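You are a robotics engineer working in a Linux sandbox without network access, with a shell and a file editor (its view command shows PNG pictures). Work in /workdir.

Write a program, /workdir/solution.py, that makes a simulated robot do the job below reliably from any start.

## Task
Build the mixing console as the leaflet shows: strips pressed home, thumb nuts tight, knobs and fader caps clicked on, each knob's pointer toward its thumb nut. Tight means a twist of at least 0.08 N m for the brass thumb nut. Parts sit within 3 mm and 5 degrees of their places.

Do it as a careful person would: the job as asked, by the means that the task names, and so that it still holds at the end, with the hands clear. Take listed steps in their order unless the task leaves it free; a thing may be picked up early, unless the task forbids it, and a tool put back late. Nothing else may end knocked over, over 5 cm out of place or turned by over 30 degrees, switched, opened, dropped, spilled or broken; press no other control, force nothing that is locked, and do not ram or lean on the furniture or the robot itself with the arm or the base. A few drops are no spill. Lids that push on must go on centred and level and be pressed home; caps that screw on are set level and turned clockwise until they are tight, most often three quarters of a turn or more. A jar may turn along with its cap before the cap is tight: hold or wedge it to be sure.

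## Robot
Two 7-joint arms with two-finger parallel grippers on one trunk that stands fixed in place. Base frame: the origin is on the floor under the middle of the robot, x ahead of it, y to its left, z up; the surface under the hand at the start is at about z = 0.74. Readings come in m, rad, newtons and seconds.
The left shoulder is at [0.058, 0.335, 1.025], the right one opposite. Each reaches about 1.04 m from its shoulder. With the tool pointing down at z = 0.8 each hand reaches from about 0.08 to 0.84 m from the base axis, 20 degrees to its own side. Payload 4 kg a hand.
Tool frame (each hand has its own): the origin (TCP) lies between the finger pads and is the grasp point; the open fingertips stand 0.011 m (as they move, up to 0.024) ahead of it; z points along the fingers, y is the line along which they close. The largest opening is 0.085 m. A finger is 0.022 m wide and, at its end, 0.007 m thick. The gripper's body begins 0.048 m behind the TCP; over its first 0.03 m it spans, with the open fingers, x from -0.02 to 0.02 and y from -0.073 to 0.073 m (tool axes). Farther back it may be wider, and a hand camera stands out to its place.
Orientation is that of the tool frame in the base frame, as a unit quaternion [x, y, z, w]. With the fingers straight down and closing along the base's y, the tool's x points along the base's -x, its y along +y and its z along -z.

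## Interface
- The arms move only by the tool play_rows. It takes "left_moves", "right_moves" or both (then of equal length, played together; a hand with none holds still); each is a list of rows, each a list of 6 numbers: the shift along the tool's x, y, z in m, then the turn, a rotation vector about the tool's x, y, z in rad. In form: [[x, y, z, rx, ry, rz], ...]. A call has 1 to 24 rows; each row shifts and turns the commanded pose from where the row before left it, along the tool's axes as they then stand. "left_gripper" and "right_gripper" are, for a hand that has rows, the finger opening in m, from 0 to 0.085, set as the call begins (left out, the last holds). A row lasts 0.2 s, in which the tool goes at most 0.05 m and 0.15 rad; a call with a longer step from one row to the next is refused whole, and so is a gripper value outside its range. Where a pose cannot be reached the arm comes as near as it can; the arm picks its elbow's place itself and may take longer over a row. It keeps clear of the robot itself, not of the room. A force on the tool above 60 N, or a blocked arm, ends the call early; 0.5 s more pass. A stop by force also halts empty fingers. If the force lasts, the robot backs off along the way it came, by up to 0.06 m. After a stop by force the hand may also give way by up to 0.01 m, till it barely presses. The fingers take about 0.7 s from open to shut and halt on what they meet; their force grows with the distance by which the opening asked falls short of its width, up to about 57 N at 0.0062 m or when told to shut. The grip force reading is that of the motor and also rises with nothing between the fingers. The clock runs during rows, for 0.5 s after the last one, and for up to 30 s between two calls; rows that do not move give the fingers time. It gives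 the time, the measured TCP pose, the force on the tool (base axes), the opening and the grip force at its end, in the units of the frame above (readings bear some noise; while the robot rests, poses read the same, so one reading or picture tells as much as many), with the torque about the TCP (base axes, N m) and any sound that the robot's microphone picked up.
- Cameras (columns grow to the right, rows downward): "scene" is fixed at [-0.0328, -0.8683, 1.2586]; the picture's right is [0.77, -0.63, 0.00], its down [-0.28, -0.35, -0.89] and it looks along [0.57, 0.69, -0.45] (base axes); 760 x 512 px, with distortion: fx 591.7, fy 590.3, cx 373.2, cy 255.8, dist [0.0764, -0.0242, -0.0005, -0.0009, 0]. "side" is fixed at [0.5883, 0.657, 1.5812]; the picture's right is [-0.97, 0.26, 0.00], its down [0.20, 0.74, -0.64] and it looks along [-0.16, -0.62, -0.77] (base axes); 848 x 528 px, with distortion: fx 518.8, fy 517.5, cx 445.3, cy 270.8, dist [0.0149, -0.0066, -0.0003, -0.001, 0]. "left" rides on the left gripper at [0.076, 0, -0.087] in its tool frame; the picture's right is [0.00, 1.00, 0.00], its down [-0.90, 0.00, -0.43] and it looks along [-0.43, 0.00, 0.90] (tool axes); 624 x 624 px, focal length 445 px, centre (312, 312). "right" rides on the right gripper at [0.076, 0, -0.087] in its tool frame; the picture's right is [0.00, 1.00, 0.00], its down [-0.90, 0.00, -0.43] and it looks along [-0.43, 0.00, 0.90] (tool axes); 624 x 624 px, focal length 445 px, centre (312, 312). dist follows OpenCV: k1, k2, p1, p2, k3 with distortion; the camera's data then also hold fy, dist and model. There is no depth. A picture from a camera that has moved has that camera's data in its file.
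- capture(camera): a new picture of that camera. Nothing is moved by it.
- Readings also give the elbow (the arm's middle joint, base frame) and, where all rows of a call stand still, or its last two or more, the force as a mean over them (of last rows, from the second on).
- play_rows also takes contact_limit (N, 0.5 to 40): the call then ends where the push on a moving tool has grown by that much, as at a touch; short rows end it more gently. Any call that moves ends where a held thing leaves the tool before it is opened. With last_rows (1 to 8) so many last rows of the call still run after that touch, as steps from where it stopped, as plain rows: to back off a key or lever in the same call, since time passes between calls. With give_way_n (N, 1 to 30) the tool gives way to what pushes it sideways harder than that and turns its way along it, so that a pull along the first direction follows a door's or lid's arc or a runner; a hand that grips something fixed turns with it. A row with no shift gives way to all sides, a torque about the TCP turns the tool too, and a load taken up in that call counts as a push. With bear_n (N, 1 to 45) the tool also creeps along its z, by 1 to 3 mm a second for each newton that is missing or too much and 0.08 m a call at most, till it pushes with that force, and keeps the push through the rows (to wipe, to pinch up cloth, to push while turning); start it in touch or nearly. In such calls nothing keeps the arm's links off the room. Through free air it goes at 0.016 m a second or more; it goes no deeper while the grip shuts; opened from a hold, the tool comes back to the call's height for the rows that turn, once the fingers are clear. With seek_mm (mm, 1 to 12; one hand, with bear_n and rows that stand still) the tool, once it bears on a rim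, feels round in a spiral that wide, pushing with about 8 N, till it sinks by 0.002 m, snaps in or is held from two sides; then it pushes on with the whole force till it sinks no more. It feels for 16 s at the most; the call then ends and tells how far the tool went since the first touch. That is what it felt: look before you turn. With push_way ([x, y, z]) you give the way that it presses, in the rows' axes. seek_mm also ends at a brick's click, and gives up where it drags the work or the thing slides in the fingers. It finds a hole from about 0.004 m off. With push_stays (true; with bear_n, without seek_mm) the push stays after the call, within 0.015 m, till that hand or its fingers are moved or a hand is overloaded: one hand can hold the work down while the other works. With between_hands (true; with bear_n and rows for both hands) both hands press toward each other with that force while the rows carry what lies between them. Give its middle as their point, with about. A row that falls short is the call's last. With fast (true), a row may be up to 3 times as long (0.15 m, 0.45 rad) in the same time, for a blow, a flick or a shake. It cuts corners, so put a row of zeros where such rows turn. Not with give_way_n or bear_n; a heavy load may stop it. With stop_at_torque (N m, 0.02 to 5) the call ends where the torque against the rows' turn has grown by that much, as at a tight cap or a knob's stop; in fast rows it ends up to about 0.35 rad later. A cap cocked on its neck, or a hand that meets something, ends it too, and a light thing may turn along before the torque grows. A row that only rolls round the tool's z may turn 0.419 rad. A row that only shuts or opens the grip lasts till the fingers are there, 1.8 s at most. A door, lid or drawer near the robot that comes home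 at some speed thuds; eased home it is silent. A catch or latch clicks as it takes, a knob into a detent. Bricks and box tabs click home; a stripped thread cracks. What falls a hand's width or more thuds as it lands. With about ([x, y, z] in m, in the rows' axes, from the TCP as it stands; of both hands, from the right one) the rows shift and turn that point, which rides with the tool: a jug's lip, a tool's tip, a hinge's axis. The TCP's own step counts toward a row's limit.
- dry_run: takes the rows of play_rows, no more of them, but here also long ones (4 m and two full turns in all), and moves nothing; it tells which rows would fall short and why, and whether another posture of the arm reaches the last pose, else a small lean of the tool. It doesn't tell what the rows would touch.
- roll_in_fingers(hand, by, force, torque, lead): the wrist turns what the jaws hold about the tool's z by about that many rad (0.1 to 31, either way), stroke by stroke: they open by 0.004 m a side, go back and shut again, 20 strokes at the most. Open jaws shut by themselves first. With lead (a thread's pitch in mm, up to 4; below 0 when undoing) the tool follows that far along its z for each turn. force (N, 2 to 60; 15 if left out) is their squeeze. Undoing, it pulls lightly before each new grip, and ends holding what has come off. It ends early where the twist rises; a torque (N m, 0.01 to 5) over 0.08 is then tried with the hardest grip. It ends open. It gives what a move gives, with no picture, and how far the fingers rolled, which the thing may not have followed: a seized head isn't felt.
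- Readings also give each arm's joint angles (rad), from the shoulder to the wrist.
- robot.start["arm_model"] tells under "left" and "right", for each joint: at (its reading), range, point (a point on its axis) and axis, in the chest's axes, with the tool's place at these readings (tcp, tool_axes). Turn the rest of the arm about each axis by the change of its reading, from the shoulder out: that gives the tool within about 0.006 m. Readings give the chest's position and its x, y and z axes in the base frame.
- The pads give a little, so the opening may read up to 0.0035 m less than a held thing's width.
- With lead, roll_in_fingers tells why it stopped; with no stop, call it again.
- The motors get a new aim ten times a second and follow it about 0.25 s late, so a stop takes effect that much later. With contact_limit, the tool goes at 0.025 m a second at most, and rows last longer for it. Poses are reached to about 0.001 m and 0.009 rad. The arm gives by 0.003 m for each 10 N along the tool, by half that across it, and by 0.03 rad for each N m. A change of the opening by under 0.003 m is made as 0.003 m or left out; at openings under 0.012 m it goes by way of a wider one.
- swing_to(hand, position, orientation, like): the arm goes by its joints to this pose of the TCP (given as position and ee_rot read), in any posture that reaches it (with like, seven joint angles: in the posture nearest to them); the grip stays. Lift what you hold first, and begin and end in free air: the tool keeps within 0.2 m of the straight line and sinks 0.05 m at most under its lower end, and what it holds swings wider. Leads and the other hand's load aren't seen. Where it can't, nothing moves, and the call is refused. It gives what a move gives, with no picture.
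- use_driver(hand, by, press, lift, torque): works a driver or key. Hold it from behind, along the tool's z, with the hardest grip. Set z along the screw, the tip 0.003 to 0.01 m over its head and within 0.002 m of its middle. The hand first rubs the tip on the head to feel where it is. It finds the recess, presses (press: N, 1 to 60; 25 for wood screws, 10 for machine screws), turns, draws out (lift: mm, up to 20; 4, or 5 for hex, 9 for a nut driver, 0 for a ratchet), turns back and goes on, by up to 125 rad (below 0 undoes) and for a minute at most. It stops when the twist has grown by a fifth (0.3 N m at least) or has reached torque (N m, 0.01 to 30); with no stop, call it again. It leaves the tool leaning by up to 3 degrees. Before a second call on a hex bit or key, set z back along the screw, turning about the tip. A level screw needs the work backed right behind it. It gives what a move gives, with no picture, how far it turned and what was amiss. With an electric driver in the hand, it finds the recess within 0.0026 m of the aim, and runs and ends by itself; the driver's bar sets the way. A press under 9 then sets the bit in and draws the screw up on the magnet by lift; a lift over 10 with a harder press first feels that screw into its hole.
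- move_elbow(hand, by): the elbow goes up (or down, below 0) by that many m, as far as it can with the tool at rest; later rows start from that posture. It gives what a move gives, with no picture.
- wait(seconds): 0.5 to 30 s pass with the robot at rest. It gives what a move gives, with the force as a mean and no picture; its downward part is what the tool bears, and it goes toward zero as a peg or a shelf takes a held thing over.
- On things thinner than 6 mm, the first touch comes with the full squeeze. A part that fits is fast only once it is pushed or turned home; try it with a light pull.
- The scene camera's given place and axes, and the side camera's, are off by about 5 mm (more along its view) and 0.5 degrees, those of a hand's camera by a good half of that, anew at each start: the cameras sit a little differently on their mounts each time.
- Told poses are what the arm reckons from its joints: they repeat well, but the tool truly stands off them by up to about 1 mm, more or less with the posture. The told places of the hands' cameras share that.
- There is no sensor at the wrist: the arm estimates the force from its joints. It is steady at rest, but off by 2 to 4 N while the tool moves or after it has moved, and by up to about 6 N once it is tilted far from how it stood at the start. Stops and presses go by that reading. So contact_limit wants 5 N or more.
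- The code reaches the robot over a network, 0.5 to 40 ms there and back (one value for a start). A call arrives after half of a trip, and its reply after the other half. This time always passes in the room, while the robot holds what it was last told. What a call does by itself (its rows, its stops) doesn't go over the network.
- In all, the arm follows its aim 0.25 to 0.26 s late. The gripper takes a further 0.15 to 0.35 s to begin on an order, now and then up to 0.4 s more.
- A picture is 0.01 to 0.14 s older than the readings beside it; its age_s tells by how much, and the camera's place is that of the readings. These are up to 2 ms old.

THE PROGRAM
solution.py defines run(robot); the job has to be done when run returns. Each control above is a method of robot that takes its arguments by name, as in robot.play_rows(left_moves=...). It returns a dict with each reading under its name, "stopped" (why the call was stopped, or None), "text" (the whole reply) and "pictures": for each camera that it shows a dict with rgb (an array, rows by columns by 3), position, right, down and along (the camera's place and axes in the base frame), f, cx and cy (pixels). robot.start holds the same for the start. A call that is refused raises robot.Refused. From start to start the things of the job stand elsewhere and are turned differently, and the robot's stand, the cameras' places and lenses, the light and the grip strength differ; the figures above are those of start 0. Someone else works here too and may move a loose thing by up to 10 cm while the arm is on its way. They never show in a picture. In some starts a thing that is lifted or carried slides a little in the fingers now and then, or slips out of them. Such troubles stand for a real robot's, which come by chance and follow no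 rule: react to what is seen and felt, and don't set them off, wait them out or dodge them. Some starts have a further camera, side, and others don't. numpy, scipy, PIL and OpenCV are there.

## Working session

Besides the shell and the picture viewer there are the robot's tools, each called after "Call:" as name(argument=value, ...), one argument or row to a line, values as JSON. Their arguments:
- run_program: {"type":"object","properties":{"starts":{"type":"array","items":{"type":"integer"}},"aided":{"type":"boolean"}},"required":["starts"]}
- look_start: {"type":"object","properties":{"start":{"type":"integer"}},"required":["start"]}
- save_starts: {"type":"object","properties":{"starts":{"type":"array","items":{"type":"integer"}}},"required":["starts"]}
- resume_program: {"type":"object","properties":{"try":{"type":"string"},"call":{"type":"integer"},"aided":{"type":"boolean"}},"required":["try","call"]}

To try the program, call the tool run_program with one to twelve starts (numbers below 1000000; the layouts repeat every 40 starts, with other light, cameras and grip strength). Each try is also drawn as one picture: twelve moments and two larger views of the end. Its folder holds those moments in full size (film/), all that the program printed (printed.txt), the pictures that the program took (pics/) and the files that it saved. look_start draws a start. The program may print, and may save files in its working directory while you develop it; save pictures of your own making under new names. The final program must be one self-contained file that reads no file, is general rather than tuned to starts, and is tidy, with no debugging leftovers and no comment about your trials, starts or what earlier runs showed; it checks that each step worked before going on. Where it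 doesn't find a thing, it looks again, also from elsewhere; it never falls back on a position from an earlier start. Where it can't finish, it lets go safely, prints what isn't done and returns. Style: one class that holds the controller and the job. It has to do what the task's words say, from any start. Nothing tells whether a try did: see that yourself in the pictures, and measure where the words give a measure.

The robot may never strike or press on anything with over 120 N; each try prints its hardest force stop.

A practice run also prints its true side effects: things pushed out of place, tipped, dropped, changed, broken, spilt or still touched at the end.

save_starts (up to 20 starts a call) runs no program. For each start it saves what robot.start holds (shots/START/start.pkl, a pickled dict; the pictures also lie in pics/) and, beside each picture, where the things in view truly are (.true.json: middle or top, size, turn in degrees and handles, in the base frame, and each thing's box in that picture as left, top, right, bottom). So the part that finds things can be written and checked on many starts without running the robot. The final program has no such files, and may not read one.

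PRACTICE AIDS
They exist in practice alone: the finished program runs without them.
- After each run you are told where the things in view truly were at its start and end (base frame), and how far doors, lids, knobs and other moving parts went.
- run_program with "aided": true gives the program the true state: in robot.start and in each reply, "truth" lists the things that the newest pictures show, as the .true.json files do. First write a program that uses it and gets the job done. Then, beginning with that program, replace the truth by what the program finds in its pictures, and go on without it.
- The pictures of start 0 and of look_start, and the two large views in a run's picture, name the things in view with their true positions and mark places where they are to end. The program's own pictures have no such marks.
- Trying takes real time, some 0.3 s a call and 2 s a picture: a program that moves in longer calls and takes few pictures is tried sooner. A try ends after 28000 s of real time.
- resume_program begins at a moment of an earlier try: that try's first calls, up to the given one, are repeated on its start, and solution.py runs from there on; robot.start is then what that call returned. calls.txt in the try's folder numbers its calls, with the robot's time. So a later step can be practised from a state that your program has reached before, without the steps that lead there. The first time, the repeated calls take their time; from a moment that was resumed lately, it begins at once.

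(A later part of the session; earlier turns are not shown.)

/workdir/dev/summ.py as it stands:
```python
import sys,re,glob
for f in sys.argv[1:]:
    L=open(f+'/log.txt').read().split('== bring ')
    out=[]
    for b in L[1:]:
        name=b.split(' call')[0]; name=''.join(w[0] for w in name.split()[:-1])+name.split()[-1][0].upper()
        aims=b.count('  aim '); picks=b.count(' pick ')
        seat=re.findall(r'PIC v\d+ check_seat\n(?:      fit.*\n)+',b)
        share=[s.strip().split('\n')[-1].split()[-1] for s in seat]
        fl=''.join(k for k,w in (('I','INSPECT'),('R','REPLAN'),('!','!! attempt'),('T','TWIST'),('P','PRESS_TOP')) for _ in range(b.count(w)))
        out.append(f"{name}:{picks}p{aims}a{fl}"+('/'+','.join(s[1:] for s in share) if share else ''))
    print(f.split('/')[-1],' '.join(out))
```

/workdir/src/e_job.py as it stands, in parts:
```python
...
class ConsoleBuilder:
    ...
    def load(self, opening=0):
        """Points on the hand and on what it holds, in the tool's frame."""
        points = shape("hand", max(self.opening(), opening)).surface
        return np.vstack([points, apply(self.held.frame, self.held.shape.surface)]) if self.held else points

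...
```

Call:
run_program(
  starts=[1,2,3,5,6,9,10,11,12,13,14,23],
  aided=true,
)

```text
start 1: the program ran to its end; ended at 1608 s after 649 calls; force stops 0; side effects: none; picture: runs/020_start1/film.png
truly, at the start (base frame, m): console frame middle [0.607, -0.031, 0.772], turned -1.0 degrees; red channel strip middle [0.633, -0.235, 0.772], turned -91.0 degrees; yellow channel strip middle [0.689, 0.117, 0.772], turned -87.0 degrees; green channel strip middle [0.61, 0.23, 0.76], turned -86.0 degrees; blue channel strip middle [0.479, -0.349, 0.76], turned 108.0 degrees; brass thumb nut middle [0.841, -0.262, 0.747], turned -128.0 degrees; brass thumb nut middle [0.638, -0.353, 0.747], turned -69.0 degrees; brass thumb nut middle [0.702, 0.367, 0.747], turned -139.0 degrees; brass thumb nut middle [0.77, 0.234, 0.747], turned -174.0 degrees; large red knob middle [0.811, 0.434, 0.749], turned -153.0 degrees; large yellow knob middle [0.693, -0.178, 0.749], turned -151.0 degrees; large green knob middle [0.853, -0.392, 0.749], turned 15.0 degrees; large blue knob middle [0.553, 0.125, 0.749], turned 4.0 degrees; small red knob middle [0.38, 0.13, 0.749], turned -19.0 degrees; small yellow knob middle [0.763, -0.224, 0.749], turned 1.0 degrees; small green knob middle [0.698, -0.292, 0.749], turned 85.0 degrees
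truly, at the end (base frame, m): console frame middle [0.608, -0.031, 0.772], turned -1.0 degrees; red channel strip middle [0.518, -0.021, 0.783], turned -1.0 degrees; yellow channel strip middle [0.56, -0.022, 0.783], turned 0.0 degrees; green channel strip middle [0.602, -0.022, 0.783], turned -1.0 degrees; blue channel strip middle [0.644, -0.023, 0.783], turned -1.0 degrees; brass thumb nut middle [0.519, 0.055, 0.801], turned -125.0 degrees; brass thumb nut middle [0.645, 0.053, 0.801], turned -67.0 degrees; brass thumb nut middle [0.603, 0.054, 0.801], turned -138.0 degrees; brass thumb nut middle [0.561, 0.054, 0.801], turned -174.0 degrees; large red knob middle [0.518, 0.02, 0.804], turned -1.0 degrees; large yellow knob middle [0.56, 0.019, 0.804], turned -1.0 degrees; large green knob middle [0.602, 0.019, 0.804], turned -1.0 degrees; large blue knob middle [0.644, 0.018, 0.804], turned 0.0 degrees; small red knob middle [0.518, -0.012, 0.804], turned -1.0 degrees; small yellow knob middle [0.56, -0.013, 0.804], turned 0.0 degrees; small green knob middle [0.602, -0.013, 0.804], turned -2.0 degrees
survey 20 t 47.3 real 280
The console is built.
t 1608.0 real 1980 calls 649

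start 2: the program ran to its end; ended at 1650 s after 639 calls; force stops 0; side effects: none; picture: runs/020_start2/film.png
truly, at the start (base frame, m): console frame middle [0.51, -0.039, 0.772], turned -97.0 degrees; red channel strip middle [0.698, -0.373, 0.76], turned 28.0 degrees; yellow channel strip middle [0.562, 0.143, 0.772], turned -93.0 degrees; green channel strip middle [0.646, 0.215, 0.772], turned -92.0 degrees; blue channel strip middle [0.567, -0.217, 0.772], turned -92.0 degrees; brass thumb nut middle [0.584, -0.357, 0.747], turned -64.0 degrees; brass thumb nut middle [0.352, -0.14, 0.747], turned 180.0 degrees; brass thumb nut middle [0.37, 0.265, 0.747], turned 120.0 degrees; brass thumb nut middle [0.71, 0.292, 0.747], turned -107.0 degrees; large red knob middle [0.498, 0.214, 0.749], turned -119.0 degrees; large yellow knob middle [0.701, -0.207, 0.749], turned 23.0 degrees; large green knob middle [0.516, -0.537, 0.749], turned -180.0 degrees; large blue knob middle [0.683, 0.046, 0.749], turned -29.0 degrees; small red knob middle [0.58, 0.313, 0.749], turned -147.0 degrees; small yellow knob middle [0.368, -0.426, 0.749], turned 28.0 degrees; small green knob middle [0.448, -0.505, 0.749], turned 67.0 degrees
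truly, at the end (base frame, m): console frame middle [0.51, -0.039, 0.772], turned -97.0 degrees; red channel strip middle [0.53, 0.049, 0.783], turned -97.0 degrees; yellow channel strip middle [0.524, 0.007, 0.783], turned -97.0 degrees; green channel strip middle [0.519, -0.034, 0.783], turned -97.0 degrees; blue channel strip middle [0.513, -0.076, 0.783], turned -97.0 degrees; brass thumb nut middle [0.589, -0.086, 0.801], turned -160.0 degrees; brass thumb nut middle [0.605, 0.039, 0.801], turned 86.0 degrees; brass thumb nut middle [0.594, -0.044, 0.801], turned 26.0 degrees; brass thumb nut middle [0.6, -0.003, 0.801], turned 160.0 degrees; large red knob middle [0.57, 0.044, 0.804], turned -99.0 degrees; large yellow knob middle [0.565, 0.002, 0.804], turned -97.0 degrees; large green knob middle [0.56, -0.04, 0.804], turned -97.0 degrees; large blue knob middle [0.554, -0.081, 0.804], turned -100.0 degrees; small red knob middle [0.539, 0.048, 0.804], turned -99.0 degrees; small yellow knob middle [0.533, 0.006, 0.804], turned -95.0 degrees; small green knob middle [0.528, -0.035, 0.804], turned -97.0 degrees
survey 20 t 143.6 real 367
green cap: the cap has slipped
blue cap: the cap has slipped
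The console is built.
t 1649.9 real 2045 calls 639

start 3: the program ran to its end; ended at 1547 s after 580 calls; force stops 0; side effects: none; picture: runs/020_start3/film.png
truly, at the start (base frame, m): console frame middle [0.516, 0.023, 0.772], turned -177.0 degrees; red channel strip middle [0.573, -0.324, 0.76], turned 70.0 degrees; yellow channel strip middle [0.688, 0.18, 0.772], turned -90.0 degrees; green channel strip middle [0.613, 0.289, 0.76], turned 73.0 degrees; blue channel strip middle [0.626, -0.16, 0.772], turned -88.0 degrees; brass thumb nut middle [0.712, -0.328, 0.747], turned -61.0 degrees; brass thumb nut middle [0.475, -0.522, 0.747], turned 62.0 degrees; brass thumb nut middle [0.599, 0.413, 0.747], turned 106.0 degrees; brass thumb nut middle [0.413, 0.368, 0.747], turned 61.0 degrees; large red knob middle [0.628, 0.468, 0.749], turned 163.0 degrees; large yellow knob middle [0.475, -0.446, 0.749], turned -84.0 degrees; large green knob middle [0.422, -0.237, 0.749], turned 11.0 degrees; large blue knob middle [0.681, 0.386, 0.749], turned 136.0 degrees; small red knob middle [0.448, 0.297, 0.749], turned -177.0 degrees; small yellow knob middle [0.586, -0.419, 0.749], turned 165.0 degrees; small green knob middle [0.557, -0.228, 0.749], turned -177.0 degrees
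truly, at the end (base frame, m): console frame middle [0.516, 0.023, 0.772], turned -177.0 degrees; red channel strip middle [0.607, 0.02, 0.783], turned -177.0 degrees; yellow channel strip middle [0.565, 0.018, 0.783], turned -177.0 degrees; green channel strip middle [0.523, 0.015, 0.783], turned -177.0 degrees; blue channel strip middle [0.481, 0.012, 0.783], turned -177.0 degrees; brass thumb nut middle [0.569, -0.058, 0.801], turned 124.0 degrees; brass thumb nut middle [0.485, -0.063, 0.801], turned -114.0 degrees; brass thumb nut middle [0.527, -0.061, 0.801], turned -70.0 degrees; brass thumb nut middle [0.611, -0.056, 0.801], turned -110.0 degrees; large red knob middle [0.609, -0.021, 0.804], turned -176.0 degrees; large yellow knob middle [0.567, -0.023, 0.804], turned -177.0 degrees; large green knob middle [0.525, -0.026, 0.804], turned -177.0 degrees; large blue knob middle [0.483, -0.028, 0.804], turned -177.0 degrees; small red knob middle [0.607, 0.011, 0.804], turned -176.0 degrees; small yellow knob middle [0.565, 0.009, 0.804], turned -176.0 degrees; small green knob middle [0.523, 0.006, 0.804], turned -176.0 degrees
survey 20 t 55.2 real 258
The console is built.
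t 1546.9 real 1935 calls 580

start 5: the program ran to its end; ended at 1601 s after 636 calls; force stops 0; side effects: none; picture: runs/020_start5/film.png
truly, at the start (base frame, m): console frame middle [0.563, -0.041, 0.772], turned -87.0 degrees; red channel strip middle [0.646, -0.298, 0.76], turned 86.0 degrees; yellow channel strip middle [0.627, 0.139, 0.772], turned -89.0 degrees; green channel strip middle [0.724, 0.22, 0.76], turned 89.0 degrees; blue channel strip middle [0.57, -0.221, 0.772], turned -94.0 degrees; brass thumb nut middle [0.82, -0.451, 0.747], turned -79.0 degrees; brass thumb nut middle [0.494, -0.311, 0.747], turned 62.0 degrees; brass thumb nut middle [0.763, 0.458, 0.747], turned 104.0 degrees; brass thumb nut middle [0.703, 0.463, 0.747], turned 100.0 degrees; large red knob middle [0.574, 0.404, 0.749], turned 120.0 degrees; large yellow knob middle [0.59, -0.478, 0.749], turned 30.0 degrees; large green knob middle [0.586, -0.389, 0.749], turned -157.0 degrees; large blue knob middle [0.582, 0.216, 0.749], turned -40.0 degrees; small red knob middle [0.382, 0.331, 0.749], turned -164.0 degrees; small yellow knob middle [0.431, -0.378, 0.749], turned 31.0 degrees; small green knob middle [0.483, -0.4, 0.749], turned -20.0 degrees
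truly, at the end (base frame, m): console frame middle [0.563, -0.041, 0.772], turned -87.0 degrees; red channel strip middle [0.567, 0.049, 0.783], turned -87.0 degrees; yellow channel strip middle [0.569, 0.007, 0.783], turned -87.0 degrees; green channel strip middle [0.572, -0.035, 0.783], turned -87.0 degrees; blue channel strip middle [0.574, -0.076, 0.783], turned -87.0 degrees; brass thumb nut middle [0.65, -0.072, 0.801], turned -167.0 degrees; brass thumb nut middle [0.643, 0.054, 0.801], turned -22.0 degrees; brass thumb nut middle [0.647, -0.03, 0.801], turned 21.0 degrees; brass thumb nut middle [0.645, 0.012, 0.801], turned 16.0 degrees; large red knob middle [0.608, 0.052, 0.804], turned -86.0 degrees; large yellow knob middle [0.61, 0.01, 0.804], turned -87.0 degrees; large green knob middle [0.612, -0.032, 0.804], turned -87.0 degrees; large blue knob middle [0.615, -0.074, 0.804], turned -87.0 degrees; small red knob middle [0.576, 0.05, 0.804], turned -88.0 degrees; small yellow knob middle [0.578, 0.008, 0.804], turned -86.0 degrees; small green knob middle [0.581, -0.034, 0.804], turned -86.0 degrees
survey 20 t 46.9 real 265
The console is built.
t 1600.7 real 1987 calls 636

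start 6: the program ran to its end; ended at 32 s after 20 calls; force stops 0; side effects: none; picture: runs/020_start6/film.png
truly, at the start (base frame, m): console frame middle [0.416, 0.028, 0.772], turned -1.0 degrees; red channel strip middle [0.536, -0.234, 0.772], turned -84.0 degrees; yellow channel strip middle [0.483, 0.183, 0.772], turned -82.0 degrees; green channel strip middle [0.5, 0.295, 0.772], turned -106.0 degrees; blue channel strip middle [0.516, -0.15, 0.772], turned -84.0 degrees; brass thumb nut middle [0.444, -0.424, 0.747], turned 113.0 degrees; brass thumb nut middle [0.323, -0.34, 0.747], turned -44.0 degrees; brass thumb nut middle [0.311, 0.413, 0.747], turned -38.0 degrees; brass thumb nut middle [0.594, 0.388, 0.747], turned -37.0 degrees; large red knob middle [0.409, 0.379, 0.749], turned -69.0 degrees; large yellow knob middle [0.726, -0.412, 0.749], turned 82.0 degrees; large green knob middle [0.507, -0.335, 0.749], turned 2.0 degrees; large blue knob middle [0.665, 0.381, 0.749], turned 103.0 degrees; small red knob middle [0.558, 0.467, 0.749], turned -32.0 degrees; small yellow knob middle [0.353, -0.295, 0.749], turned -38.0 degrees; small green knob middle [0.639, -0.361, 0.749], turned 99.0 degrees
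truly, at the end (base frame, m): console frame middle [0.416, 0.028, 0.772], turned -1.0 degrees; red channel strip middle [0.536, -0.234, 0.772], turned -84.0 degrees; yellow channel strip middle [0.483, 0.183, 0.772], turned -82.0 degrees; green channel strip middle [0.5, 0.295, 0.772], turned -106.0 degrees; blue channel strip middle [0.516, -0.15, 0.772], turned -84.0 degrees; brass thumb nut middle [0.444, -0.424, 0.747], turned 113.0 degrees; brass thumb nut middle [0.323, -0.34, 0.747], turned -44.0 degrees; brass thumb nut middle [0.311, 0.413, 0.747], turned -38.0 degrees; brass thumb nut middle [0.594, 0.388, 0.747], turned -37.0 degrees; large red knob middle [0.409, 0.379, 0.749], turned -69.0 degrees; large yellow knob middle [0.726, -0.412, 0.749], turned 82.0 degrees; large green knob middle [0.507, -0.335, 0.749], turned 2.0 degrees; large blue knob middle [0.665, 0.381, 0.749], turned 103.0 degrees; small red knob middle [0.558, 0.467, 0.749], turned -32.0 degrees; small yellow knob middle [0.353, -0.295, 0.749], turned -38.0 degrees; small green knob middle [0.639, -0.361, 0.749], turned 99.0 degrees
the hand did not get to where it was sent
Not done: red strip, yellow strip, green strip, blue strip, thumb nut of the red strip, thumb nut of the yellow strip, thumb nut of the green strip, thumb nut of the blue strip, red large knob, yellow large knob, green large knob, blue large knob, red small knob, yellow small knob, green small knob, blue small knob, red cap, yellow cap, green cap, blue cap
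t 31.9 real 42 calls 20

start 9: the program ran to its end; ended at 1599 s after 652 calls; force stops 0; side effects: none; picture: runs/020_start9/film.png
truly, at the start (base frame, m): console frame middle [0.542, 0.071, 0.772], turned -90.0 degrees; red channel strip middle [0.572, -0.216, 0.772], turned -95.0 degrees; yellow channel strip middle [0.558, 0.246, 0.772], turned -87.0 degrees; green channel strip middle [0.564, 0.312, 0.772], turned -88.0 degrees; blue channel strip middle [0.605, -0.125, 0.772], turned -83.0 degrees; brass thumb nut middle [0.718, -0.276, 0.747], turned -34.0 degrees; brass thumb nut middle [0.358, -0.218, 0.747], turned 9.0 degrees; brass thumb nut middle [0.695, 0.342, 0.747], turned 131.0 degrees; brass thumb nut middle [0.698, 0.496, 0.747], turned -176.0 degrees; large red knob middle [0.475, 0.39, 0.749], turned -120.0 degrees; large yellow knob middle [0.748, -0.388, 0.749], turned -80.0 degrees; large green knob middle [0.429, -0.472, 0.749], turned 84.0 degrees; large blue knob middle [0.639, 0.478, 0.749], turned 110.0 degrees; small red knob middle [0.558, 0.369, 0.749], turned 35.0 degrees; small yellow knob middle [0.593, -0.392, 0.749], turned 154.0 degrees; small green knob middle [0.682, 0.046, 0.749], turned -87.0 degrees
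truly, at the end (base frame, m): console frame middle [0.542, 0.071, 0.772], turned -90.0 degrees; red channel strip middle [0.55, 0.161, 0.783], turned -89.0 degrees; yellow channel strip middle [0.551, 0.119, 0.783], turned -89.0 degrees; green channel strip middle [0.551, 0.077, 0.783], turned -89.0 degrees; blue channel strip middle [0.551, 0.035, 0.783], turned -89.0 degrees; brass thumb nut middle [0.627, 0.036, 0.801], turned -119.0 degrees; brass thumb nut middle [0.626, 0.162, 0.801], turned -78.0 degrees; brass thumb nut middle [0.627, 0.12, 0.801], turned 41.0 degrees; brass thumb nut middle [0.627, 0.078, 0.801], turned 99.0 degrees; large red knob middle [0.591, 0.162, 0.804], turned -90.0 degrees; large yellow knob middle [0.592, 0.12, 0.804], turned -88.0 degrees; large green knob middle [0.592, 0.077, 0.804], turned -91.0 degrees; large blue knob middle [0.592, 0.035, 0.804], turned -90.0 degrees; small red knob middle [0.559, 0.161, 0.804], turned -90.0 degrees; small yellow knob middle [0.56, 0.119, 0.804], turned -89.0 degrees; small green knob middle [0.56, 0.077, 0.804], turned -90.0 degrees
survey 21 t 49.4 real 266
The console is built.
t 1599.3 real 2045 calls 652

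start 10: the program ran to its end; ended at 29 s after 20 calls; force stops 0; side effects: none; picture: runs/020_start10/film.png
truly, at the start (base frame, m): console frame middle [0.6, 0.002, 0.772], turned 6.0 degrees; red channel strip middle [0.815, -0.339, 0.76], turned -140.0 degrees; yellow channel strip middle [0.688, 0.165, 0.772], turned -89.0 degrees; green channel strip middle [0.638, 0.265, 0.76], turned 80.0 degrees; blue channel strip middle [0.671, -0.164, 0.772], turned -90.0 degrees; brass thumb nut middle [0.629, -0.507, 0.747], turned 162.0 degrees; brass thumb nut middle [0.491, -0.257, 0.747], turned 30.0 degrees; brass thumb nut middle [0.713, 0.495, 0.747], turned -146.0 degrees; brass thumb nut middle [0.496, 0.404, 0.747], turned 166.0 degrees; large red knob middle [0.583, 0.493, 0.749], turned -166.0 degrees; large yellow knob middle [0.492, -0.169, 0.749], turned 6.0 degrees; large green knob middle [0.687, -0.375, 0.749], turned -104.0 degrees; large blue knob middle [0.791, 0.254, 0.749], turned -32.0 degrees; small red knob middle [0.746, 0.347, 0.749], turned -95.0 degrees; small yellow knob middle [0.548, -0.15, 0.749], turned -2.0 degrees; small green knob middle [0.708, -0.28, 0.749], turned 55.0 degrees
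truly, at the end (base frame, m): console frame middle [0.6, 0.002, 0.772], turned 6.0 degrees; red channel strip middle [0.815, -0.339, 0.76], turned -140.0 degrees; yellow channel strip middle [0.688, 0.165, 0.772], turned -89.0 degrees; green channel strip middle [0.638, 0.265, 0.76], turned 80.0 degrees; blue channel strip middle [0.671, -0.164, 0.772], turned -90.0 degrees; brass thumb nut middle [0.629, -0.507, 0.747], turned 162.0 degrees; brass thumb nut middle [0.491, -0.257, 0.747], turned 30.0 degrees; brass thumb nut middle [0.713, 0.495, 0.747], turned -146.0 degrees; brass thumb nut middle [0.496, 0.404, 0.747], turned 166.0 degrees; large red knob middle [0.583, 0.493, 0.749], turned -166.0 degrees; large yellow knob middle [0.492, -0.169, 0.749], turned 6.0 degrees; large green knob middle [0.687, -0.375, 0.749], turned -104.0 degrees; large blue knob middle [0.791, 0.254, 0.749], turned -32.0 degrees; small red knob middle [0.746, 0.347, 0.749], turned -95.0 degrees; small yellow knob middle [0.548, -0.15, 0.749], turned -2.0 degrees; small green knob middle [0.708, -0.28, 0.749], turned 55.0 degrees
the hand did not get to where it was sent
Not done: red strip, yellow strip, green strip, blue strip, thumb nut of the red strip, thumb nut of the yellow strip, thumb nut of the green strip, thumb nut of the blue strip, red large knob, yellow large knob, green large knob, blue large knob, red small knob, yellow small knob, green small knob, blue small knob, red cap, yellow cap, green cap, blue cap
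t 28.8 real 37 calls 20

start 11: the program ran to its end; ended at 1651 s after 608 calls; force stops 0; side effects: none; picture: runs/020_start11/film.png
truly, at the start (base frame, m): console frame middle [0.533, 0.055, 0.772], turned 89.0 degrees; red channel strip middle [0.61, -0.183, 0.772], turned -92.0 degrees; yellow channel strip middle [0.687, 0.232, 0.76], turned 90.0 degrees; green channel strip middle [0.625, 0.342, 0.772], turned -95.0 degrees; blue channel strip middle [0.626, -0.116, 0.772], turned -91.0 degrees; brass thumb nut middle [0.699, -0.021, 0.747], turned 6.0 degrees; brass thumb nut middle [0.739, -0.259, 0.747], turned -102.0 degrees; brass thumb nut middle [0.68, 0.512, 0.747], turned 61.0 degrees; brass thumb nut middle [0.424, 0.329, 0.747], turned -144.0 degrees; large red knob middle [0.747, 0.525, 0.749], turned 80.0 degrees; large yellow knob middle [0.666, -0.237, 0.749], turned -72.0 degrees; large green knob middle [0.463, -0.418, 0.749], turned 104.0 degrees; large blue knob middle [0.623, 0.444, 0.749], turned -76.0 degrees; small red knob middle [0.573, 0.437, 0.749], turned -160.0 degrees; small yellow knob middle [0.738, -0.323, 0.749], turned -17.0 degrees; small green knob middle [0.555, -0.436, 0.749], turned 82.0 degrees
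truly, at the end (base frame, m): console frame middle [0.531, 0.057, 0.772], turned 87.0 degrees; red channel strip middle [0.518, -0.033, 0.783], turned 87.0 degrees; yellow channel strip middle [0.52, 0.009, 0.783], turned 88.0 degrees; green channel strip middle [0.522, 0.051, 0.783], turned 87.0 degrees; blue channel strip middle [0.524, 0.093, 0.783], turned 87.0 degrees; brass thumb nut middle [0.442, -0.029, 0.801], turned 98.0 degrees; brass thumb nut middle [0.446, 0.055, 0.801], turned -14.0 degrees; brass thumb nut middle [0.448, 0.096, 0.801], turned 147.0 degrees; brass thumb nut middle [0.444, 0.013, 0.801], turned -53.0 degrees; large red knob middle [0.477, -0.031, 0.804], turned 88.0 degrees; large yellow knob middle [0.479, 0.011, 0.804], turned 88.0 degrees; large green knob middle [0.481, 0.053, 0.804], turned 88.0 degrees; large blue knob middle [0.483, 0.095, 0.804], turned 87.0 degrees; small red knob middle [0.509, -0.032, 0.804], turned 88.0 degrees; small yellow knob middle [0.511, 0.009, 0.804], turned 86.0 degrees; small green knob middle [0.513, 0.052, 0.804], turned 88.0 degrees
survey 21 t 54.1 real 278
thumb nut of the yellow strip: the nut did not go home
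The console is built.
t 1651.2 real 2114 calls 608

start 12: the program ran to its end; ended at 29 s after 20 calls; force stops 0; side effects: none; picture: runs/020_start12/film.png
truly, at the start (base frame, m): console frame middle [0.542, 0.01, 0.772], turned -90.0 degrees; red channel strip middle [0.605, -0.25, 0.772], turned -97.0 degrees; yellow channel strip middle [0.493, 0.191, 0.772], turned -79.0 degrees; green channel strip middle [0.697, 0.294, 0.76], turned -164.0 degrees; blue channel strip middle [0.52, -0.164, 0.76], turned -81.0 degrees; brass thumb nut middle [0.556, -0.423, 0.747], turned 6.0 degrees; brass thumb nut middle [0.639, -0.324, 0.747], turned 19.0 degrees; brass thumb nut middle [0.488, 0.527, 0.747], turned -159.0 degrees; brass thumb nut middle [0.362, 0.257, 0.747], turned -79.0 degrees; large red knob middle [0.547, 0.456, 0.749], turned 24.0 degrees; large yellow knob middle [0.604, -0.456, 0.749], turned 176.0 degrees; large green knob middle [0.389, -0.476, 0.749], turned -50.0 degrees; large blue knob middle [0.518, 0.324, 0.749], turned 44.0 degrees; small red knob middle [0.466, 0.285, 0.749], turned 22.0 degrees; small yellow knob middle [0.487, -0.369, 0.749], turned -61.0 degrees; small green knob middle [0.692, -0.125, 0.749], turned -129.0 degrees
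truly, at the end (base frame, m): console frame middle [0.542, 0.01, 0.772], turned -90.0 degrees; red channel strip middle [0.605, -0.25, 0.772], turned -97.0 degrees; yellow channel strip middle [0.493, 0.191, 0.772], turned -79.0 degrees; green channel strip middle [0.697, 0.294, 0.76], turned -164.0 degrees; blue channel strip middle [0.52, -0.164, 0.76], turned -81.0 degrees; brass thumb nut middle [0.556, -0.423, 0.747], turned 6.0 degrees; brass thumb nut middle [0.639, -0.324, 0.747], turned 19.0 degrees; brass thumb nut middle [0.488, 0.527, 0.747], turned -159.0 degrees; brass thumb nut middle [0.362, 0.257, 0.747], turned -79.0 degrees; large red knob middle [0.547, 0.456, 0.749], turned 24.0 degrees; large yellow knob middle [0.604, -0.456, 0.749], turned 176.0 degrees; large green knob middle [0.389, -0.476, 0.749], turned -50.0 degrees; large blue knob middle [0.518, 0.324, 0.749], turned 44.0 degrees; small red knob middle [0.466, 0.285, 0.749], turned 22.0 degrees; small yellow knob middle [0.487, -0.369, 0.749], turned -61.0 degrees; small green knob middle [0.692, -0.125, 0.749], turned -129.0 degrees
the hand did not get to where it was sent
Not done: red strip, yellow strip, green strip, blue strip, thumb nut of the red strip, thumb nut of the yellow strip, thumb nut of the green strip, thumb nut of the blue strip, red large knob, yellow large knob, green large knob, blue large knob, red small knob, yellow small knob, green small knob, blue small knob, red cap, yellow cap, green cap, blue cap
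t 28.8 real 36 calls 20

start 13: the program ran to its end; ended at 1864 s after 809 calls; force stops 0; side effects: none; picture: runs/020_start13/film.png
truly, at the start (base frame, m): console frame middle [0.524, 0.049, 0.772], turned -82.0 degrees; red channel strip middle [0.599, -0.184, 0.76], turned 86.0 degrees; yellow channel strip middle [0.524, 0.254, 0.772], turned -94.0 degrees; green channel strip middle [0.805, 0.333, 0.76], turned -92.0 degrees; blue channel strip middle [0.463, -0.353, 0.76], turned 145.0 degrees; brass thumb nut middle [0.677, -0.046, 0.747], turned 64.0 degrees; brass thumb nut middle [0.631, -0.374, 0.747], turned -136.0 degrees; brass thumb nut middle [0.343, 0.473, 0.747], turned 121.0 degrees; brass thumb nut middle [0.428, 0.332, 0.747], turned 12.0 degrees; large red knob middle [0.513, 0.409, 0.749], turned 79.0 degrees; large yellow knob middle [0.405, -0.225, 0.749], turned 36.0 degrees; large green knob middle [0.643, -0.299, 0.749], turned -154.0 degrees; large blue knob middle [0.699, 0.132, 0.749], turned 47.0 degrees; small red knob middle [0.352, 0.335, 0.749], turned 22.0 degrees; small yellow knob middle [0.827, -0.216, 0.749], turned 42.0 degrees; small green knob middle [0.596, -0.12, 0.749], turned -158.0 degrees
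truly, at the end (base frame, m): console frame middle [0.524, 0.049, 0.772], turned -82.0 degrees; red channel strip middle [0.519, 0.14, 0.783], turned -82.0 degrees; yellow channel strip middle [0.525, 0.098, 0.783], turned -81.0 degrees; green channel strip middle [0.532, 0.057, 0.783], turned -81.0 degrees; blue channel strip middle [0.538, 0.015, 0.783], turned -81.0 degrees; brass thumb nut middle [0.594, 0.151, 0.801], turned 129.0 degrees; brass thumb nut middle [0.613, 0.026, 0.801], turned 144.0 degrees; brass thumb nut middle [0.607, 0.068, 0.801], turned 136.0 degrees; brass thumb nut middle [0.6, 0.109, 0.801], turned -66.0 degrees; large red knob middle [0.56, 0.146, 0.804], turned -84.0 degrees; large yellow knob middle [0.566, 0.104, 0.804], turned -80.0 degrees; large green knob middle [0.572, 0.063, 0.804], turned -80.0 degrees; large blue knob middle [0.578, 0.021, 0.804], turned -83.0 degrees; small red knob middle [0.528, 0.141, 0.804], turned -81.0 degrees; small yellow knob middle [0.534, 0.099, 0.804], turned -83.0 degrees; small green knob middle [0.54, 0.058, 0.804], turned -80.0 degrees
survey 21 t 46.0 real 259
green strip: the strip has slipped
thumb nut of the red strip: the nut has slipped
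thumb nut of the green strip: the nut has slipped
twist 20.1
twist 4.7
The console is built.
t 1864.3 real 2223 calls 809

start 14: the program ran to its end; ended at 1715 s after 660 calls; force stops 0; side effects: none; picture: runs/020_start14/film.png
truly, at the start (base frame, m): console frame middle [0.686, 0.01, 0.772], turned 3.0 degrees; red channel strip middle [0.724, -0.243, 0.772], turned -90.0 degrees; yellow channel strip middle [0.625, 0.176, 0.772], turned -79.0 degrees; green channel strip middle [0.739, 0.262, 0.772], turned -93.0 degrees; blue channel strip middle [0.673, -0.163, 0.76], turned -83.0 degrees; brass thumb nut middle [0.514, -0.291, 0.747], turned -103.0 degrees; brass thumb nut middle [0.856, -0.286, 0.747], turned -172.0 degrees; brass thumb nut middle [0.575, 0.444, 0.747], turned -34.0 degrees; brass thumb nut middle [0.802, 0.181, 0.747], turned -48.0 degrees; large red knob middle [0.748, 0.423, 0.749], turned -24.0 degrees; large yellow knob middle [0.714, -0.458, 0.749], turned -85.0 degrees; large green knob middle [0.55, -0.359, 0.749], turned -43.0 degrees; large blue knob middle [0.487, 0.219, 0.749], turned -168.0 degrees; small red knob middle [0.476, 0.284, 0.749], turned -167.0 degrees; small yellow knob middle [0.808, -0.358, 0.749], turned 141.0 degrees; small green knob middle [0.788, -0.414, 0.749], turned 179.0 degrees
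truly, at the end (base frame, m): console frame middle [0.655, 0.001, 0.772], turned 4.0 degrees; red channel strip middle [0.564, 0.002, 0.783], turned 5.0 degrees; yellow channel strip middle [0.606, 0.006, 0.783], turned 4.0 degrees; green channel strip middle [0.648, 0.009, 0.783], turned 5.0 degrees; blue channel strip middle [0.69, 0.012, 0.783], turned 4.0 degrees; brass thumb nut middle [0.643, 0.085, 0.801], turned -95.0 degrees; brass thumb nut middle [0.684, 0.088, 0.801], turned -120.0 degrees; brass thumb nut middle [0.601, 0.081, 0.801], turned -29.0 degrees; brass thumb nut middle [0.559, 0.078, 0.801], turned -44.0 degrees; large red knob middle [0.561, 0.043, 0.804], turned 4.0 degrees; large yellow knob middle [0.603, 0.046, 0.804], turned 5.0 degrees; large green knob middle [0.645, 0.05, 0.804], turned 5.0 degrees; large blue knob middle [0.687, 0.053, 0.804], turned 5.0 degrees; small red knob middle [0.564, 0.011, 0.804], turned 4.0 degrees; small yellow knob middle [0.619, 0.006, 0.801], turned -145.0 degrees; small green knob middle [0.647, 0.018, 0.804], turned 5.0 degrees
survey 20 t 45.9 real 212
thumb nut of the green strip: the nut is not in its seat
thumb nut of the blue strip: the nut has slipped
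twist -18.9
yellow small knob: the small knob did not go home
yellow small knob: the hands cannot get at it
yellow small knob: the hands cannot get at it
yellow small knob: the hands cannot get at it
yellow small knob: the hands cannot get at it
Not done: yellow small knob, red cap, yellow cap, green cap, blue cap
t 1715.2 real 2105 calls 660

start 23: the program ran to its end; ended at 1683 s after 669 calls; force stops 0; side effects: none; picture: runs/020_start23/film.png
truly, at the start (base frame, m): console frame middle [0.655, -0.086, 0.772], turned -93.0 degrees; red channel strip middle [0.62, -0.349, 0.772], turned -91.0 degrees; yellow channel strip middle [0.603, 0.106, 0.772], turned -91.0 degrees; green channel strip middle [0.632, 0.22, 0.76], turned -93.0 degrees; blue channel strip middle [0.624, -0.284, 0.772], turned -93.0 degrees; brass thumb nut middle [0.681, -0.558, 0.747], turned 165.0 degrees; brass thumb nut middle [0.646, -0.611, 0.747], turned -54.0 degrees; brass thumb nut middle [0.387, 0.152, 0.747], turned -131.0 degrees; brass thumb nut middle [0.84, 0.221, 0.747], turned 117.0 degrees; large red knob middle [0.467, 0.079, 0.749], turned 120.0 degrees; large yellow knob middle [0.72, -0.511, 0.749], turned 46.0 degrees; large green knob middle [0.578, -0.423, 0.749], turned -155.0 degrees; large blue knob middle [0.689, 0.319, 0.749], turned 118.0 degrees; small red knob middle [0.519, 0.35, 0.749], turned -52.0 degrees; small yellow knob middle [0.62, -0.514, 0.749], turned -104.0 degrees; small green knob middle [0.464, -0.252, 0.749], turned -171.0 degrees
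truly, at the end (base frame, m): console frame middle [0.621, -0.089, 0.772], turned -82.0 degrees; red channel strip middle [0.616, 0.002, 0.783], turned -81.0 degrees; yellow channel strip middle [0.622, -0.04, 0.783], turned -81.0 degrees; green channel strip middle [0.628, -0.082, 0.783], turned -82.0 degrees; blue channel strip middle [0.634, -0.123, 0.783], turned -82.0 degrees; brass thumb nut middle [0.703, -0.07, 0.801], turned 86.0 degrees; brass thumb nut middle [0.71, -0.112, 0.801], turned -136.0 degrees; brass thumb nut middle [0.691, 0.013, 0.801], turned 148.0 degrees; brass thumb nut middle [0.697, -0.029, 0.801], turned 36.0 degrees; large red knob middle [0.657, 0.008, 0.804], turned -81.0 degrees; large yellow knob middle [0.663, -0.034, 0.804], turned -82.0 degrees; large green knob middle [0.669, -0.076, 0.804], turned -83.0 degrees; large blue knob middle [0.675, -0.117, 0.804], turned -83.0 degrees; small red knob middle [0.625, 0.003, 0.804], turned -81.0 degrees; small yellow knob middle [0.631, -0.039, 0.804], turned -82.0 degrees; small green knob middle [0.637, -0.08, 0.804], turned -83.0 degrees
survey 20 t 48.9 real 182
red cap: the cap has slipped
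green cap: the cap has slipped
The console is built.
t 1682.5 real 2021 calls 669
```

```bash
cd /workdir; for s in 6 10 12; do grep -v "fit " runs/020_start$s/log.txt | tail -14 | cut -c1-210; done; python3 dev/summ.py runs/020_start{1,2,3,5,9,11,13,14,23}
```

```text
   c8 PIC v005 survey
   c9 t9 l n7  [440.4 339.8 1150.2|34.2 t8.7] w85.1 [ 0.  -2.9 -1.4] q2.3,-0.5,1.9 r2.19/2.55 
   c10 PIC v006 survey
   c11 t11 l n7  [629.7 349.4 1119.8|25.6 t6.7] w85.1 [-3.  -0.2 -0.3] q2.6,-0.7,2.0 r2.38/2.72 
   c12 PIC v007 survey
   c13 t13 l n7  [599.3 140.5 1119.7|-0.3 t7.2] w85.1 [ 0.6 -1.6  1. ] q3.0,-0.7,2.0 r2.44/2.78 
   c14 PIC v008 survey
   c15 t18 r n14  [470.6 -601.1 981.1|-126.7 t0.1] w85.1 [1.7 0.  0.8] q-0.5,0.5,0.2 r-1.58/-1.50 
   c16 t21 l n9  [418.4 29.7 967.6|17.9 t0.6] w85.1 [0.2 0.  0.1] q3.1,-1.0,1.6 r1.32/2.13 
   c17 t22 l n3  [418.5 30.7 1036.8|18.4 t0.7] w85.1 [-1.1  0.  -3.3] q3.1,-0.8,1.6 r1.46/2.12 
   c18 t25 l n0  [397.3 231.6 1103.8|0.2 t0.3] w85.1 [ 0.  -1.3 -2.2] q2.2,-0.4,1.5 r2.40/2.84 
   c19 t28 l n8  [413.5 31.6 966.0|18.1 t0.5] w85.1 [-0.1 -1.4 -1.2] q3.1,-1.0,1.6 r1.31/2.11 
!! attempt survey RuntimeError('the hand did not get to where it was sent')
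   c20 t32 l n18  [470.9 600.0 979.2|137.3 t0.4] w85.1 [ 0.4 -1.3 -2.6] q1.9,-0.9,1.7 r0.67/1.32 
   c8 PIC v005 survey
   c9 t9 l n7  [440.2 340.0 1150.1|34.1 t8.7] w85.2 [ 0.7  0.  -1.1] q2.3,-0.6,1.5 r1.94/2.55 
   c10 PIC v006 survey
   c11 t11 l n7  [629.7 350.5 1120.3|25.9 t6.8] w85.2 [-0.9 -0.3  0. ] q2.6,-0.8,1.7 r2.28/2.72 
   c12 PIC v007 survey
   c13 t13 l n7  [598.8 138.7 1119.4|-0.3 t7.2] w85.2 [0.9 0.9 0.3] q3.0,-0.8,1.7 r2.35/2.78 
   c14 PIC v008 survey
   c15 t18 r n14  [469.7 -600.4 979.8|-126.8 t0.3] w85.2 [-0.4  0.4 -0.1] q-0.5,0.5,0.2 r-1.59/-1.50 
   c16 t19 l n7  [597.9 105.8 1079.5|7.0 t5.4] w85.2 [-0.2  1.1  0.2] q3.1,-0.9,1.7 r2.15/2.60 
   c17 t20 l n3  [599.0 107.6 1085.7|7.0 t5.4] w85.2 [ 0.2  0.6 -0.2] q3.1,-0.9,1.7 r2.15/2.60 
   c18 t22 l n0  [463.5 285.0 1077.0|0.2 t0.4] w85.2 [0.7 0.4 0.5] q2.4,-0.8,1.4 r2.24/3.01 
   c19 t25 l n10  [562.3 71.7 993.6|20.6 t0.4] w85.2 [-0.8  0.3  0.7] q3.1,-1.1,1.6 r1.68/2.30 
!! attempt survey RuntimeError('the hand did not get to where it was sent')
   c20 t29 l n16  [469.8 600.5 979.3|126.8 t0.3] w85.2 [ 0.6  0.4 -0.2] q1.8,-0.9,1.6 r0.78/1.50 
   c8 PIC v005 survey
   c9 t9 l n7  [439.8 339.4 1150.2|34.0 t8.5] w85.3 [ 0.4  0.2 -1.3] q2.3,-0.6,1.5 r1.94/2.56 
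   c10 PIC v006 survey
   c11 t11 l n7  [629.7 351.1 1119.7|25.8 t6.5] w85.3 [0.3 0.7 0.5] q2.6,-0.8,1.7 r2.28/2.72 
   c12 PIC v007 survey
   c13 t13 l n7  [600.1 139.7 1119.0|0.0 t7.1] w85.3 [0.1 0.7 0.8] q3.0,-0.8,1.7 r2.35/2.77 
   c14 PIC v008 survey
   c15 t18 r n14  [470.7 -600.7 980.0|-126.8 t0.2] w85.3 [-0.3  0.5 -0.8] q-0.5,0.5,0.2 r-1.59/-1.50 
   c16 t20 l n7  [573.4 81.2 1047.7|11.5 t4.1] w85.3 [-0.3 -0.1 -0.3] q3.1,-1.0,1.6 r1.92/2.47 
   c17 t20 l n3  [574.0 82.8 1052.7|11.8 t4.2] w85.3 [ 0.6 -0.1 -0.5] q3.1,-1.0,1.6 r1.91/2.46 
   c18 t23 l n0  [469.5 273.4 1047.3|0.2 t0.3] w85.3 [ 1.3  0.2 -0.6] q2.4,-0.8,1.4 r2.20/2.99 
   c19 t25 l n9  [527.8 54.8 975.9|20.8 t0.1] w85.3 [-0.6  0.9 -0.6] q3.1,-1.0,1.6 r1.57/2.24 
!! attempt survey RuntimeError('the hand did not get to where it was sent')
   c20 t29 l n16  [469.5 600.8 979.5|126.9 t0.3] w85.3 [ 0.6 -0.7  0.7] q1.8,-0.9,1.7 r0.82/1.50 
020_start1 sR:1p1a/.93 sY:1p1a/.94 sG:2p1a/.88 sB:2p1a/.63 nR:2p1a/.83 nY:3p1aIR/.86 nG:1p1a/.82 nB:1p1a/.89 lkR:2p1a/.94 lkY:1p1a/.91 lkG:2p1a/.96 lkB:2p1aR/.97 skR:1p1a/.92 skY:1p1a/.97 skG:1p1a/.86 skB:1p1a/.91 cR:2p1a/.99 cY:1p1a/.99 cG:2p1a/.98 cB:2p1a/.99
020_start2 sR:2p1a/.94 sY:1p1a/.94 sG:1p1a/.90 sB:1p1a/.94 nR:1p1a/.88 nY:1p1a/.87 nG:1p1a/.92 nB:1p1a/.89 lkR:1p1a/.90 lkY:1p1a/.95 lkG:1p1a/.99 lkB:1p1a/.92 skR:1p1a/.97 skY:2p2aIR/.91 skG:1p1a/.90 skB:1p1a/.92 cR:1p1a/.99 cY:1p1a/.95 cG:1p0a! cG:2p1a/.99 cB:1p0a! cB:3p1aIR/.99
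020_start3 sR:2p1a/.99 sY:1p1a/.97 sG:2p1a/.91 sB:1p1a/.94 nR:1p1a/.87 nY:1p1a/.90 nG:2p1aIR/.85 nB:1p1a/.87 lkR:1p1a/.93 lkY:1p1a/.97 lkG:1p1a/.95 lkB:1p1a/.96 skR:1p1a/.96 skY:1p1a/.90 skG:1p1a/.95 skB:1p1a/.95 cR:1p1a/.98 cY:1p1a/.99 cG:2p1a/.98 cB:1p1a/.98
020_start5 sR:2p1a/.98 sY:1p2a/.97 sG:3p1a/.86 sB:1p1a/.93 nR:1p1a/.99 nY:1p1a/.88 nG:2p1a/.93 nB:3p1aIR/.85 lkR:1p1a/.95 lkY:1p1a/.96 lkG:1p1a/.98 lkB:1p1a/.94 skR:1p1a/.95 skY:1p1a/.92 skG:1p1a/.97 skB:2p1a/.97 cR:1p1a/.98 cY:1p1a/.98 cG:1p1a/.00 cB:1p1a/.99
020_start9 sR:1p1a/.88 sY:1p1a/.98 sG:1p1a/.79 sB:1p1a/.92 nR:1p1a/.87 nY:1p1a/.93 nG:1p1a/.94 nB:2p1aR/.90 lkR:1p1a/.97 lkY:1p1a/.95 lkG:1p1a/.93 lkB:1p1a/.95 skR:1p2a/.98 skY:1p1a/.91 skG:1p1a/.96 skB:1p2a/.86 cR:1p1a/.98 cY:1p10a/.98 cG:2p1a/.96 cB:2p1a/.97
020_start11 sR:1p1a/.90 sY:2p1a/.89 sG:1p1a/.82 sB:1p1a/.93 nR:1p1a/.87 nY:2p1aIR! nY:1p0aI/.95 nG:1p1a/.93 nB:1p1a/.93 lkR:1p1a/.98 lkY:1p1a/.95 lkG:1p1a/.95 lkB:1p1a/.99 skR:2p1aR/.98 skY:1p1a/.87 skG:1p1a/.91 skB:1p2a/.93 cR:1p2a/.00 cY:2p1a/.93 cG:1p1a/.99 cB:1p1a/.98
020_start13 sR:2p1a/.91 sY:1p1a/.96 sG:3p0a! sG:2p1aI/.87 sB:2p1a/.92 nR:2p0a! nR:3p1aII/.92 nY:1p2a/.87 nG:1p0a! nG:2p1aI/.90 nB:1p1a/.93 lkR:1p1a/.96 lkY:2p1aRTT/.97,.97,.97 lkG:1p1a/.96 lkB:1p1a/.97 skR:2p1a/.91 skY:2p1a/.98 skG:1p2a/.93 skB:1p1a/.92 cR:1p1a/.99 cY:1p1a/.98 cG:2p1a/.96 cB:1p1a/.98
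020_start14 sR:1p1a/.98 sY:1p1a/.74 sG:1p1a/.86 sB:2p1a/.85 nR:3p1aIR/.82 nY:1p1a/.87 nG:1p1a!/.30 nG:1p0aI/.86 nB:1p0a! nB:3p1aIIR/.87 lkR:1p1a/.98 lkY:1p1aT/.97,.97 lkG:1p1a/.99 lkB:1p1a/.96 skR:1p2a/.99 skY:2p1a!P skY:0p0aI! skY:0p0aI! skY:0p0aI! skY:0p0aI! skG:2p2a/.96 skB:1p1a/.93
020_start23 sR:1p1a/.94 sY:1p1a/.98 sG:2p1a/.92 sB:1p1a/.96 nR:1p1a/.88 nY:2p1a/.93 nG:1p1a/.47 nB:1p1a/.89 lkR:1p1a/.92 lkY:1p2a/.97 lkG:1p2a/.92 lkB:2p2a/.90 skR:1p1a/.97 skY:1p1a/.92 skG:1p1a/.94 skB:1p1a/.93 cR:2p0a! cR:3p1aIR/.99 cY:3p1aIR/.98 cG:1p0a! cG:1p1a/.98 cB:1p1a/.98
```

```bash
cd /workdir; python3 - <<'E'
import pickle,glob,numpy as np
np.set_printoptions(suppress=True,precision=2,linewidth=200)
for s in sorted(int(p.split('/')[1]) for p in glob.glob('shots/*/start.pkl')):
    d=pickle.load(open(f'shots/{s}/start.pkl','rb'))
    l,r=np.array(d['left_joint angles']),np.array(d['right_joint angles'])
    if abs(l[0])>0.9 or abs(r[0])>0.9 or s<3 or l[1]<0.15 or r[1]<0.15: print(s,np.array(d['left_position']),l,np.array(d['right_position']),r)
print(len(glob.glob('shots/*/start.pkl')))
for h in ('left','right'): print([ (np.round(j['range'],2).tolist()) for j in d['arm_model'][h]['joints']] if 'joints' in d['arm_model'][h] else d['arm_model'][h].keys())
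E
head -12 runs/020_start6/log.txt | cut -c1-150
```

```text
0 [0.42 0.18 1.1 ] [-0.35  0.33 -1.02  1.45  0.28  1.52  2.47] [ 0.43 -0.17  1.1 ] [-0.21  0.3  -0.84  1.43  0.22  1.51  2.52]
1 [0.43 0.16 1.05] [-0.09  0.32 -0.7   1.53  0.21  1.37  2.51] [ 0.47 -0.27  1.01] [-0.64  0.6  -1.29  1.6   0.58  1.39  2.43]
2 [0.48 0.26 1.07] [-0.19  0.32 -0.51  1.45  0.16  1.41  2.82] [ 0.43 -0.16  1.08] [-0.15  0.31 -0.78  1.47  0.22  1.45  2.5 ]
6 [0.4  0.23 1.1 ] [ 2.23 -0.37  1.55  1.61  0.37  1.54  2.44] [ 0.45 -0.09  1.09] [ 0.29  0.39 -0.41  1.26  0.15  1.52  2.46]
8 [0.41 0.21 1.1 ] [-0.03  0.15 -0.41  1.53  0.06  1.47  2.75] [ 0.45 -0.07  1.05] [ 0.38  0.41 -0.3   1.36  0.12  1.39  2.47]
10 [0.46 0.28 1.08] [ 2.35 -0.77  1.38  1.52  0.77  1.74  2.25] [ 0.45 -0.1   1.06] [ 0.26  0.37 -0.4   1.38  0.14  1.41  2.48]
12 [0.47 0.27 1.05] [ 2.39 -0.81  1.42  1.58  0.8   1.67  2.21] [ 0.45 -0.09  1.09] [ 0.29  0.38 -0.4   1.28  0.14  1.51  2.47]
40
dict_keys(['at', 'range', 'point', 'axis', 'slides', 'tcp', 'tool_axes'])
dict_keys(['at', 'range', 'point', 'axis', 'slides', 'tcp', 'tool_axes'])
   c1 PIC v001 survey
   c2 t2 r n6  [600.0 -140.0 1120.5|0.1 t7.0] w85.1 [-0.6 -0.8  0.7] q0.2,0.6,-0.4 r-2.67/-2.78 
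   c3 PIC v002 survey
   c4 t4 r n7  [629.7 -350.0 1119.6|-25.7 t6.6] w85.1 [-0.3 -0.3 -0.4] q-0.2,0.6,-0.3 r-2.64/-2.72 
   c5 PIC v003 survey
   c6 t6 r n7  [439.3 -339.5 1148.9|-34.4 t8.5] w85.1 [ 0.3 -0.2  1.2] q-0.2,0.3,-0.3 r-2.49/-2.55 
   c7 PIC v004 survey
   c8 PIC v005 survey
   c9 t9 l n7  [440.4 339.8 1150.2|34.2 t8.7] w85.1 [ 0.  -2.9 -1.4] q2.3,-0.5,1.9 r2.19/2.55 
   c10 PIC v006 survey
   c11 t11 l n7  [629.7 349.4 1119.8|25.6 t6.7] w85.1 [-3.  -0.2 -0.3] q2.6,-0.7,2.0 r2.38/2.72 
   c12 PIC v007 survey
```

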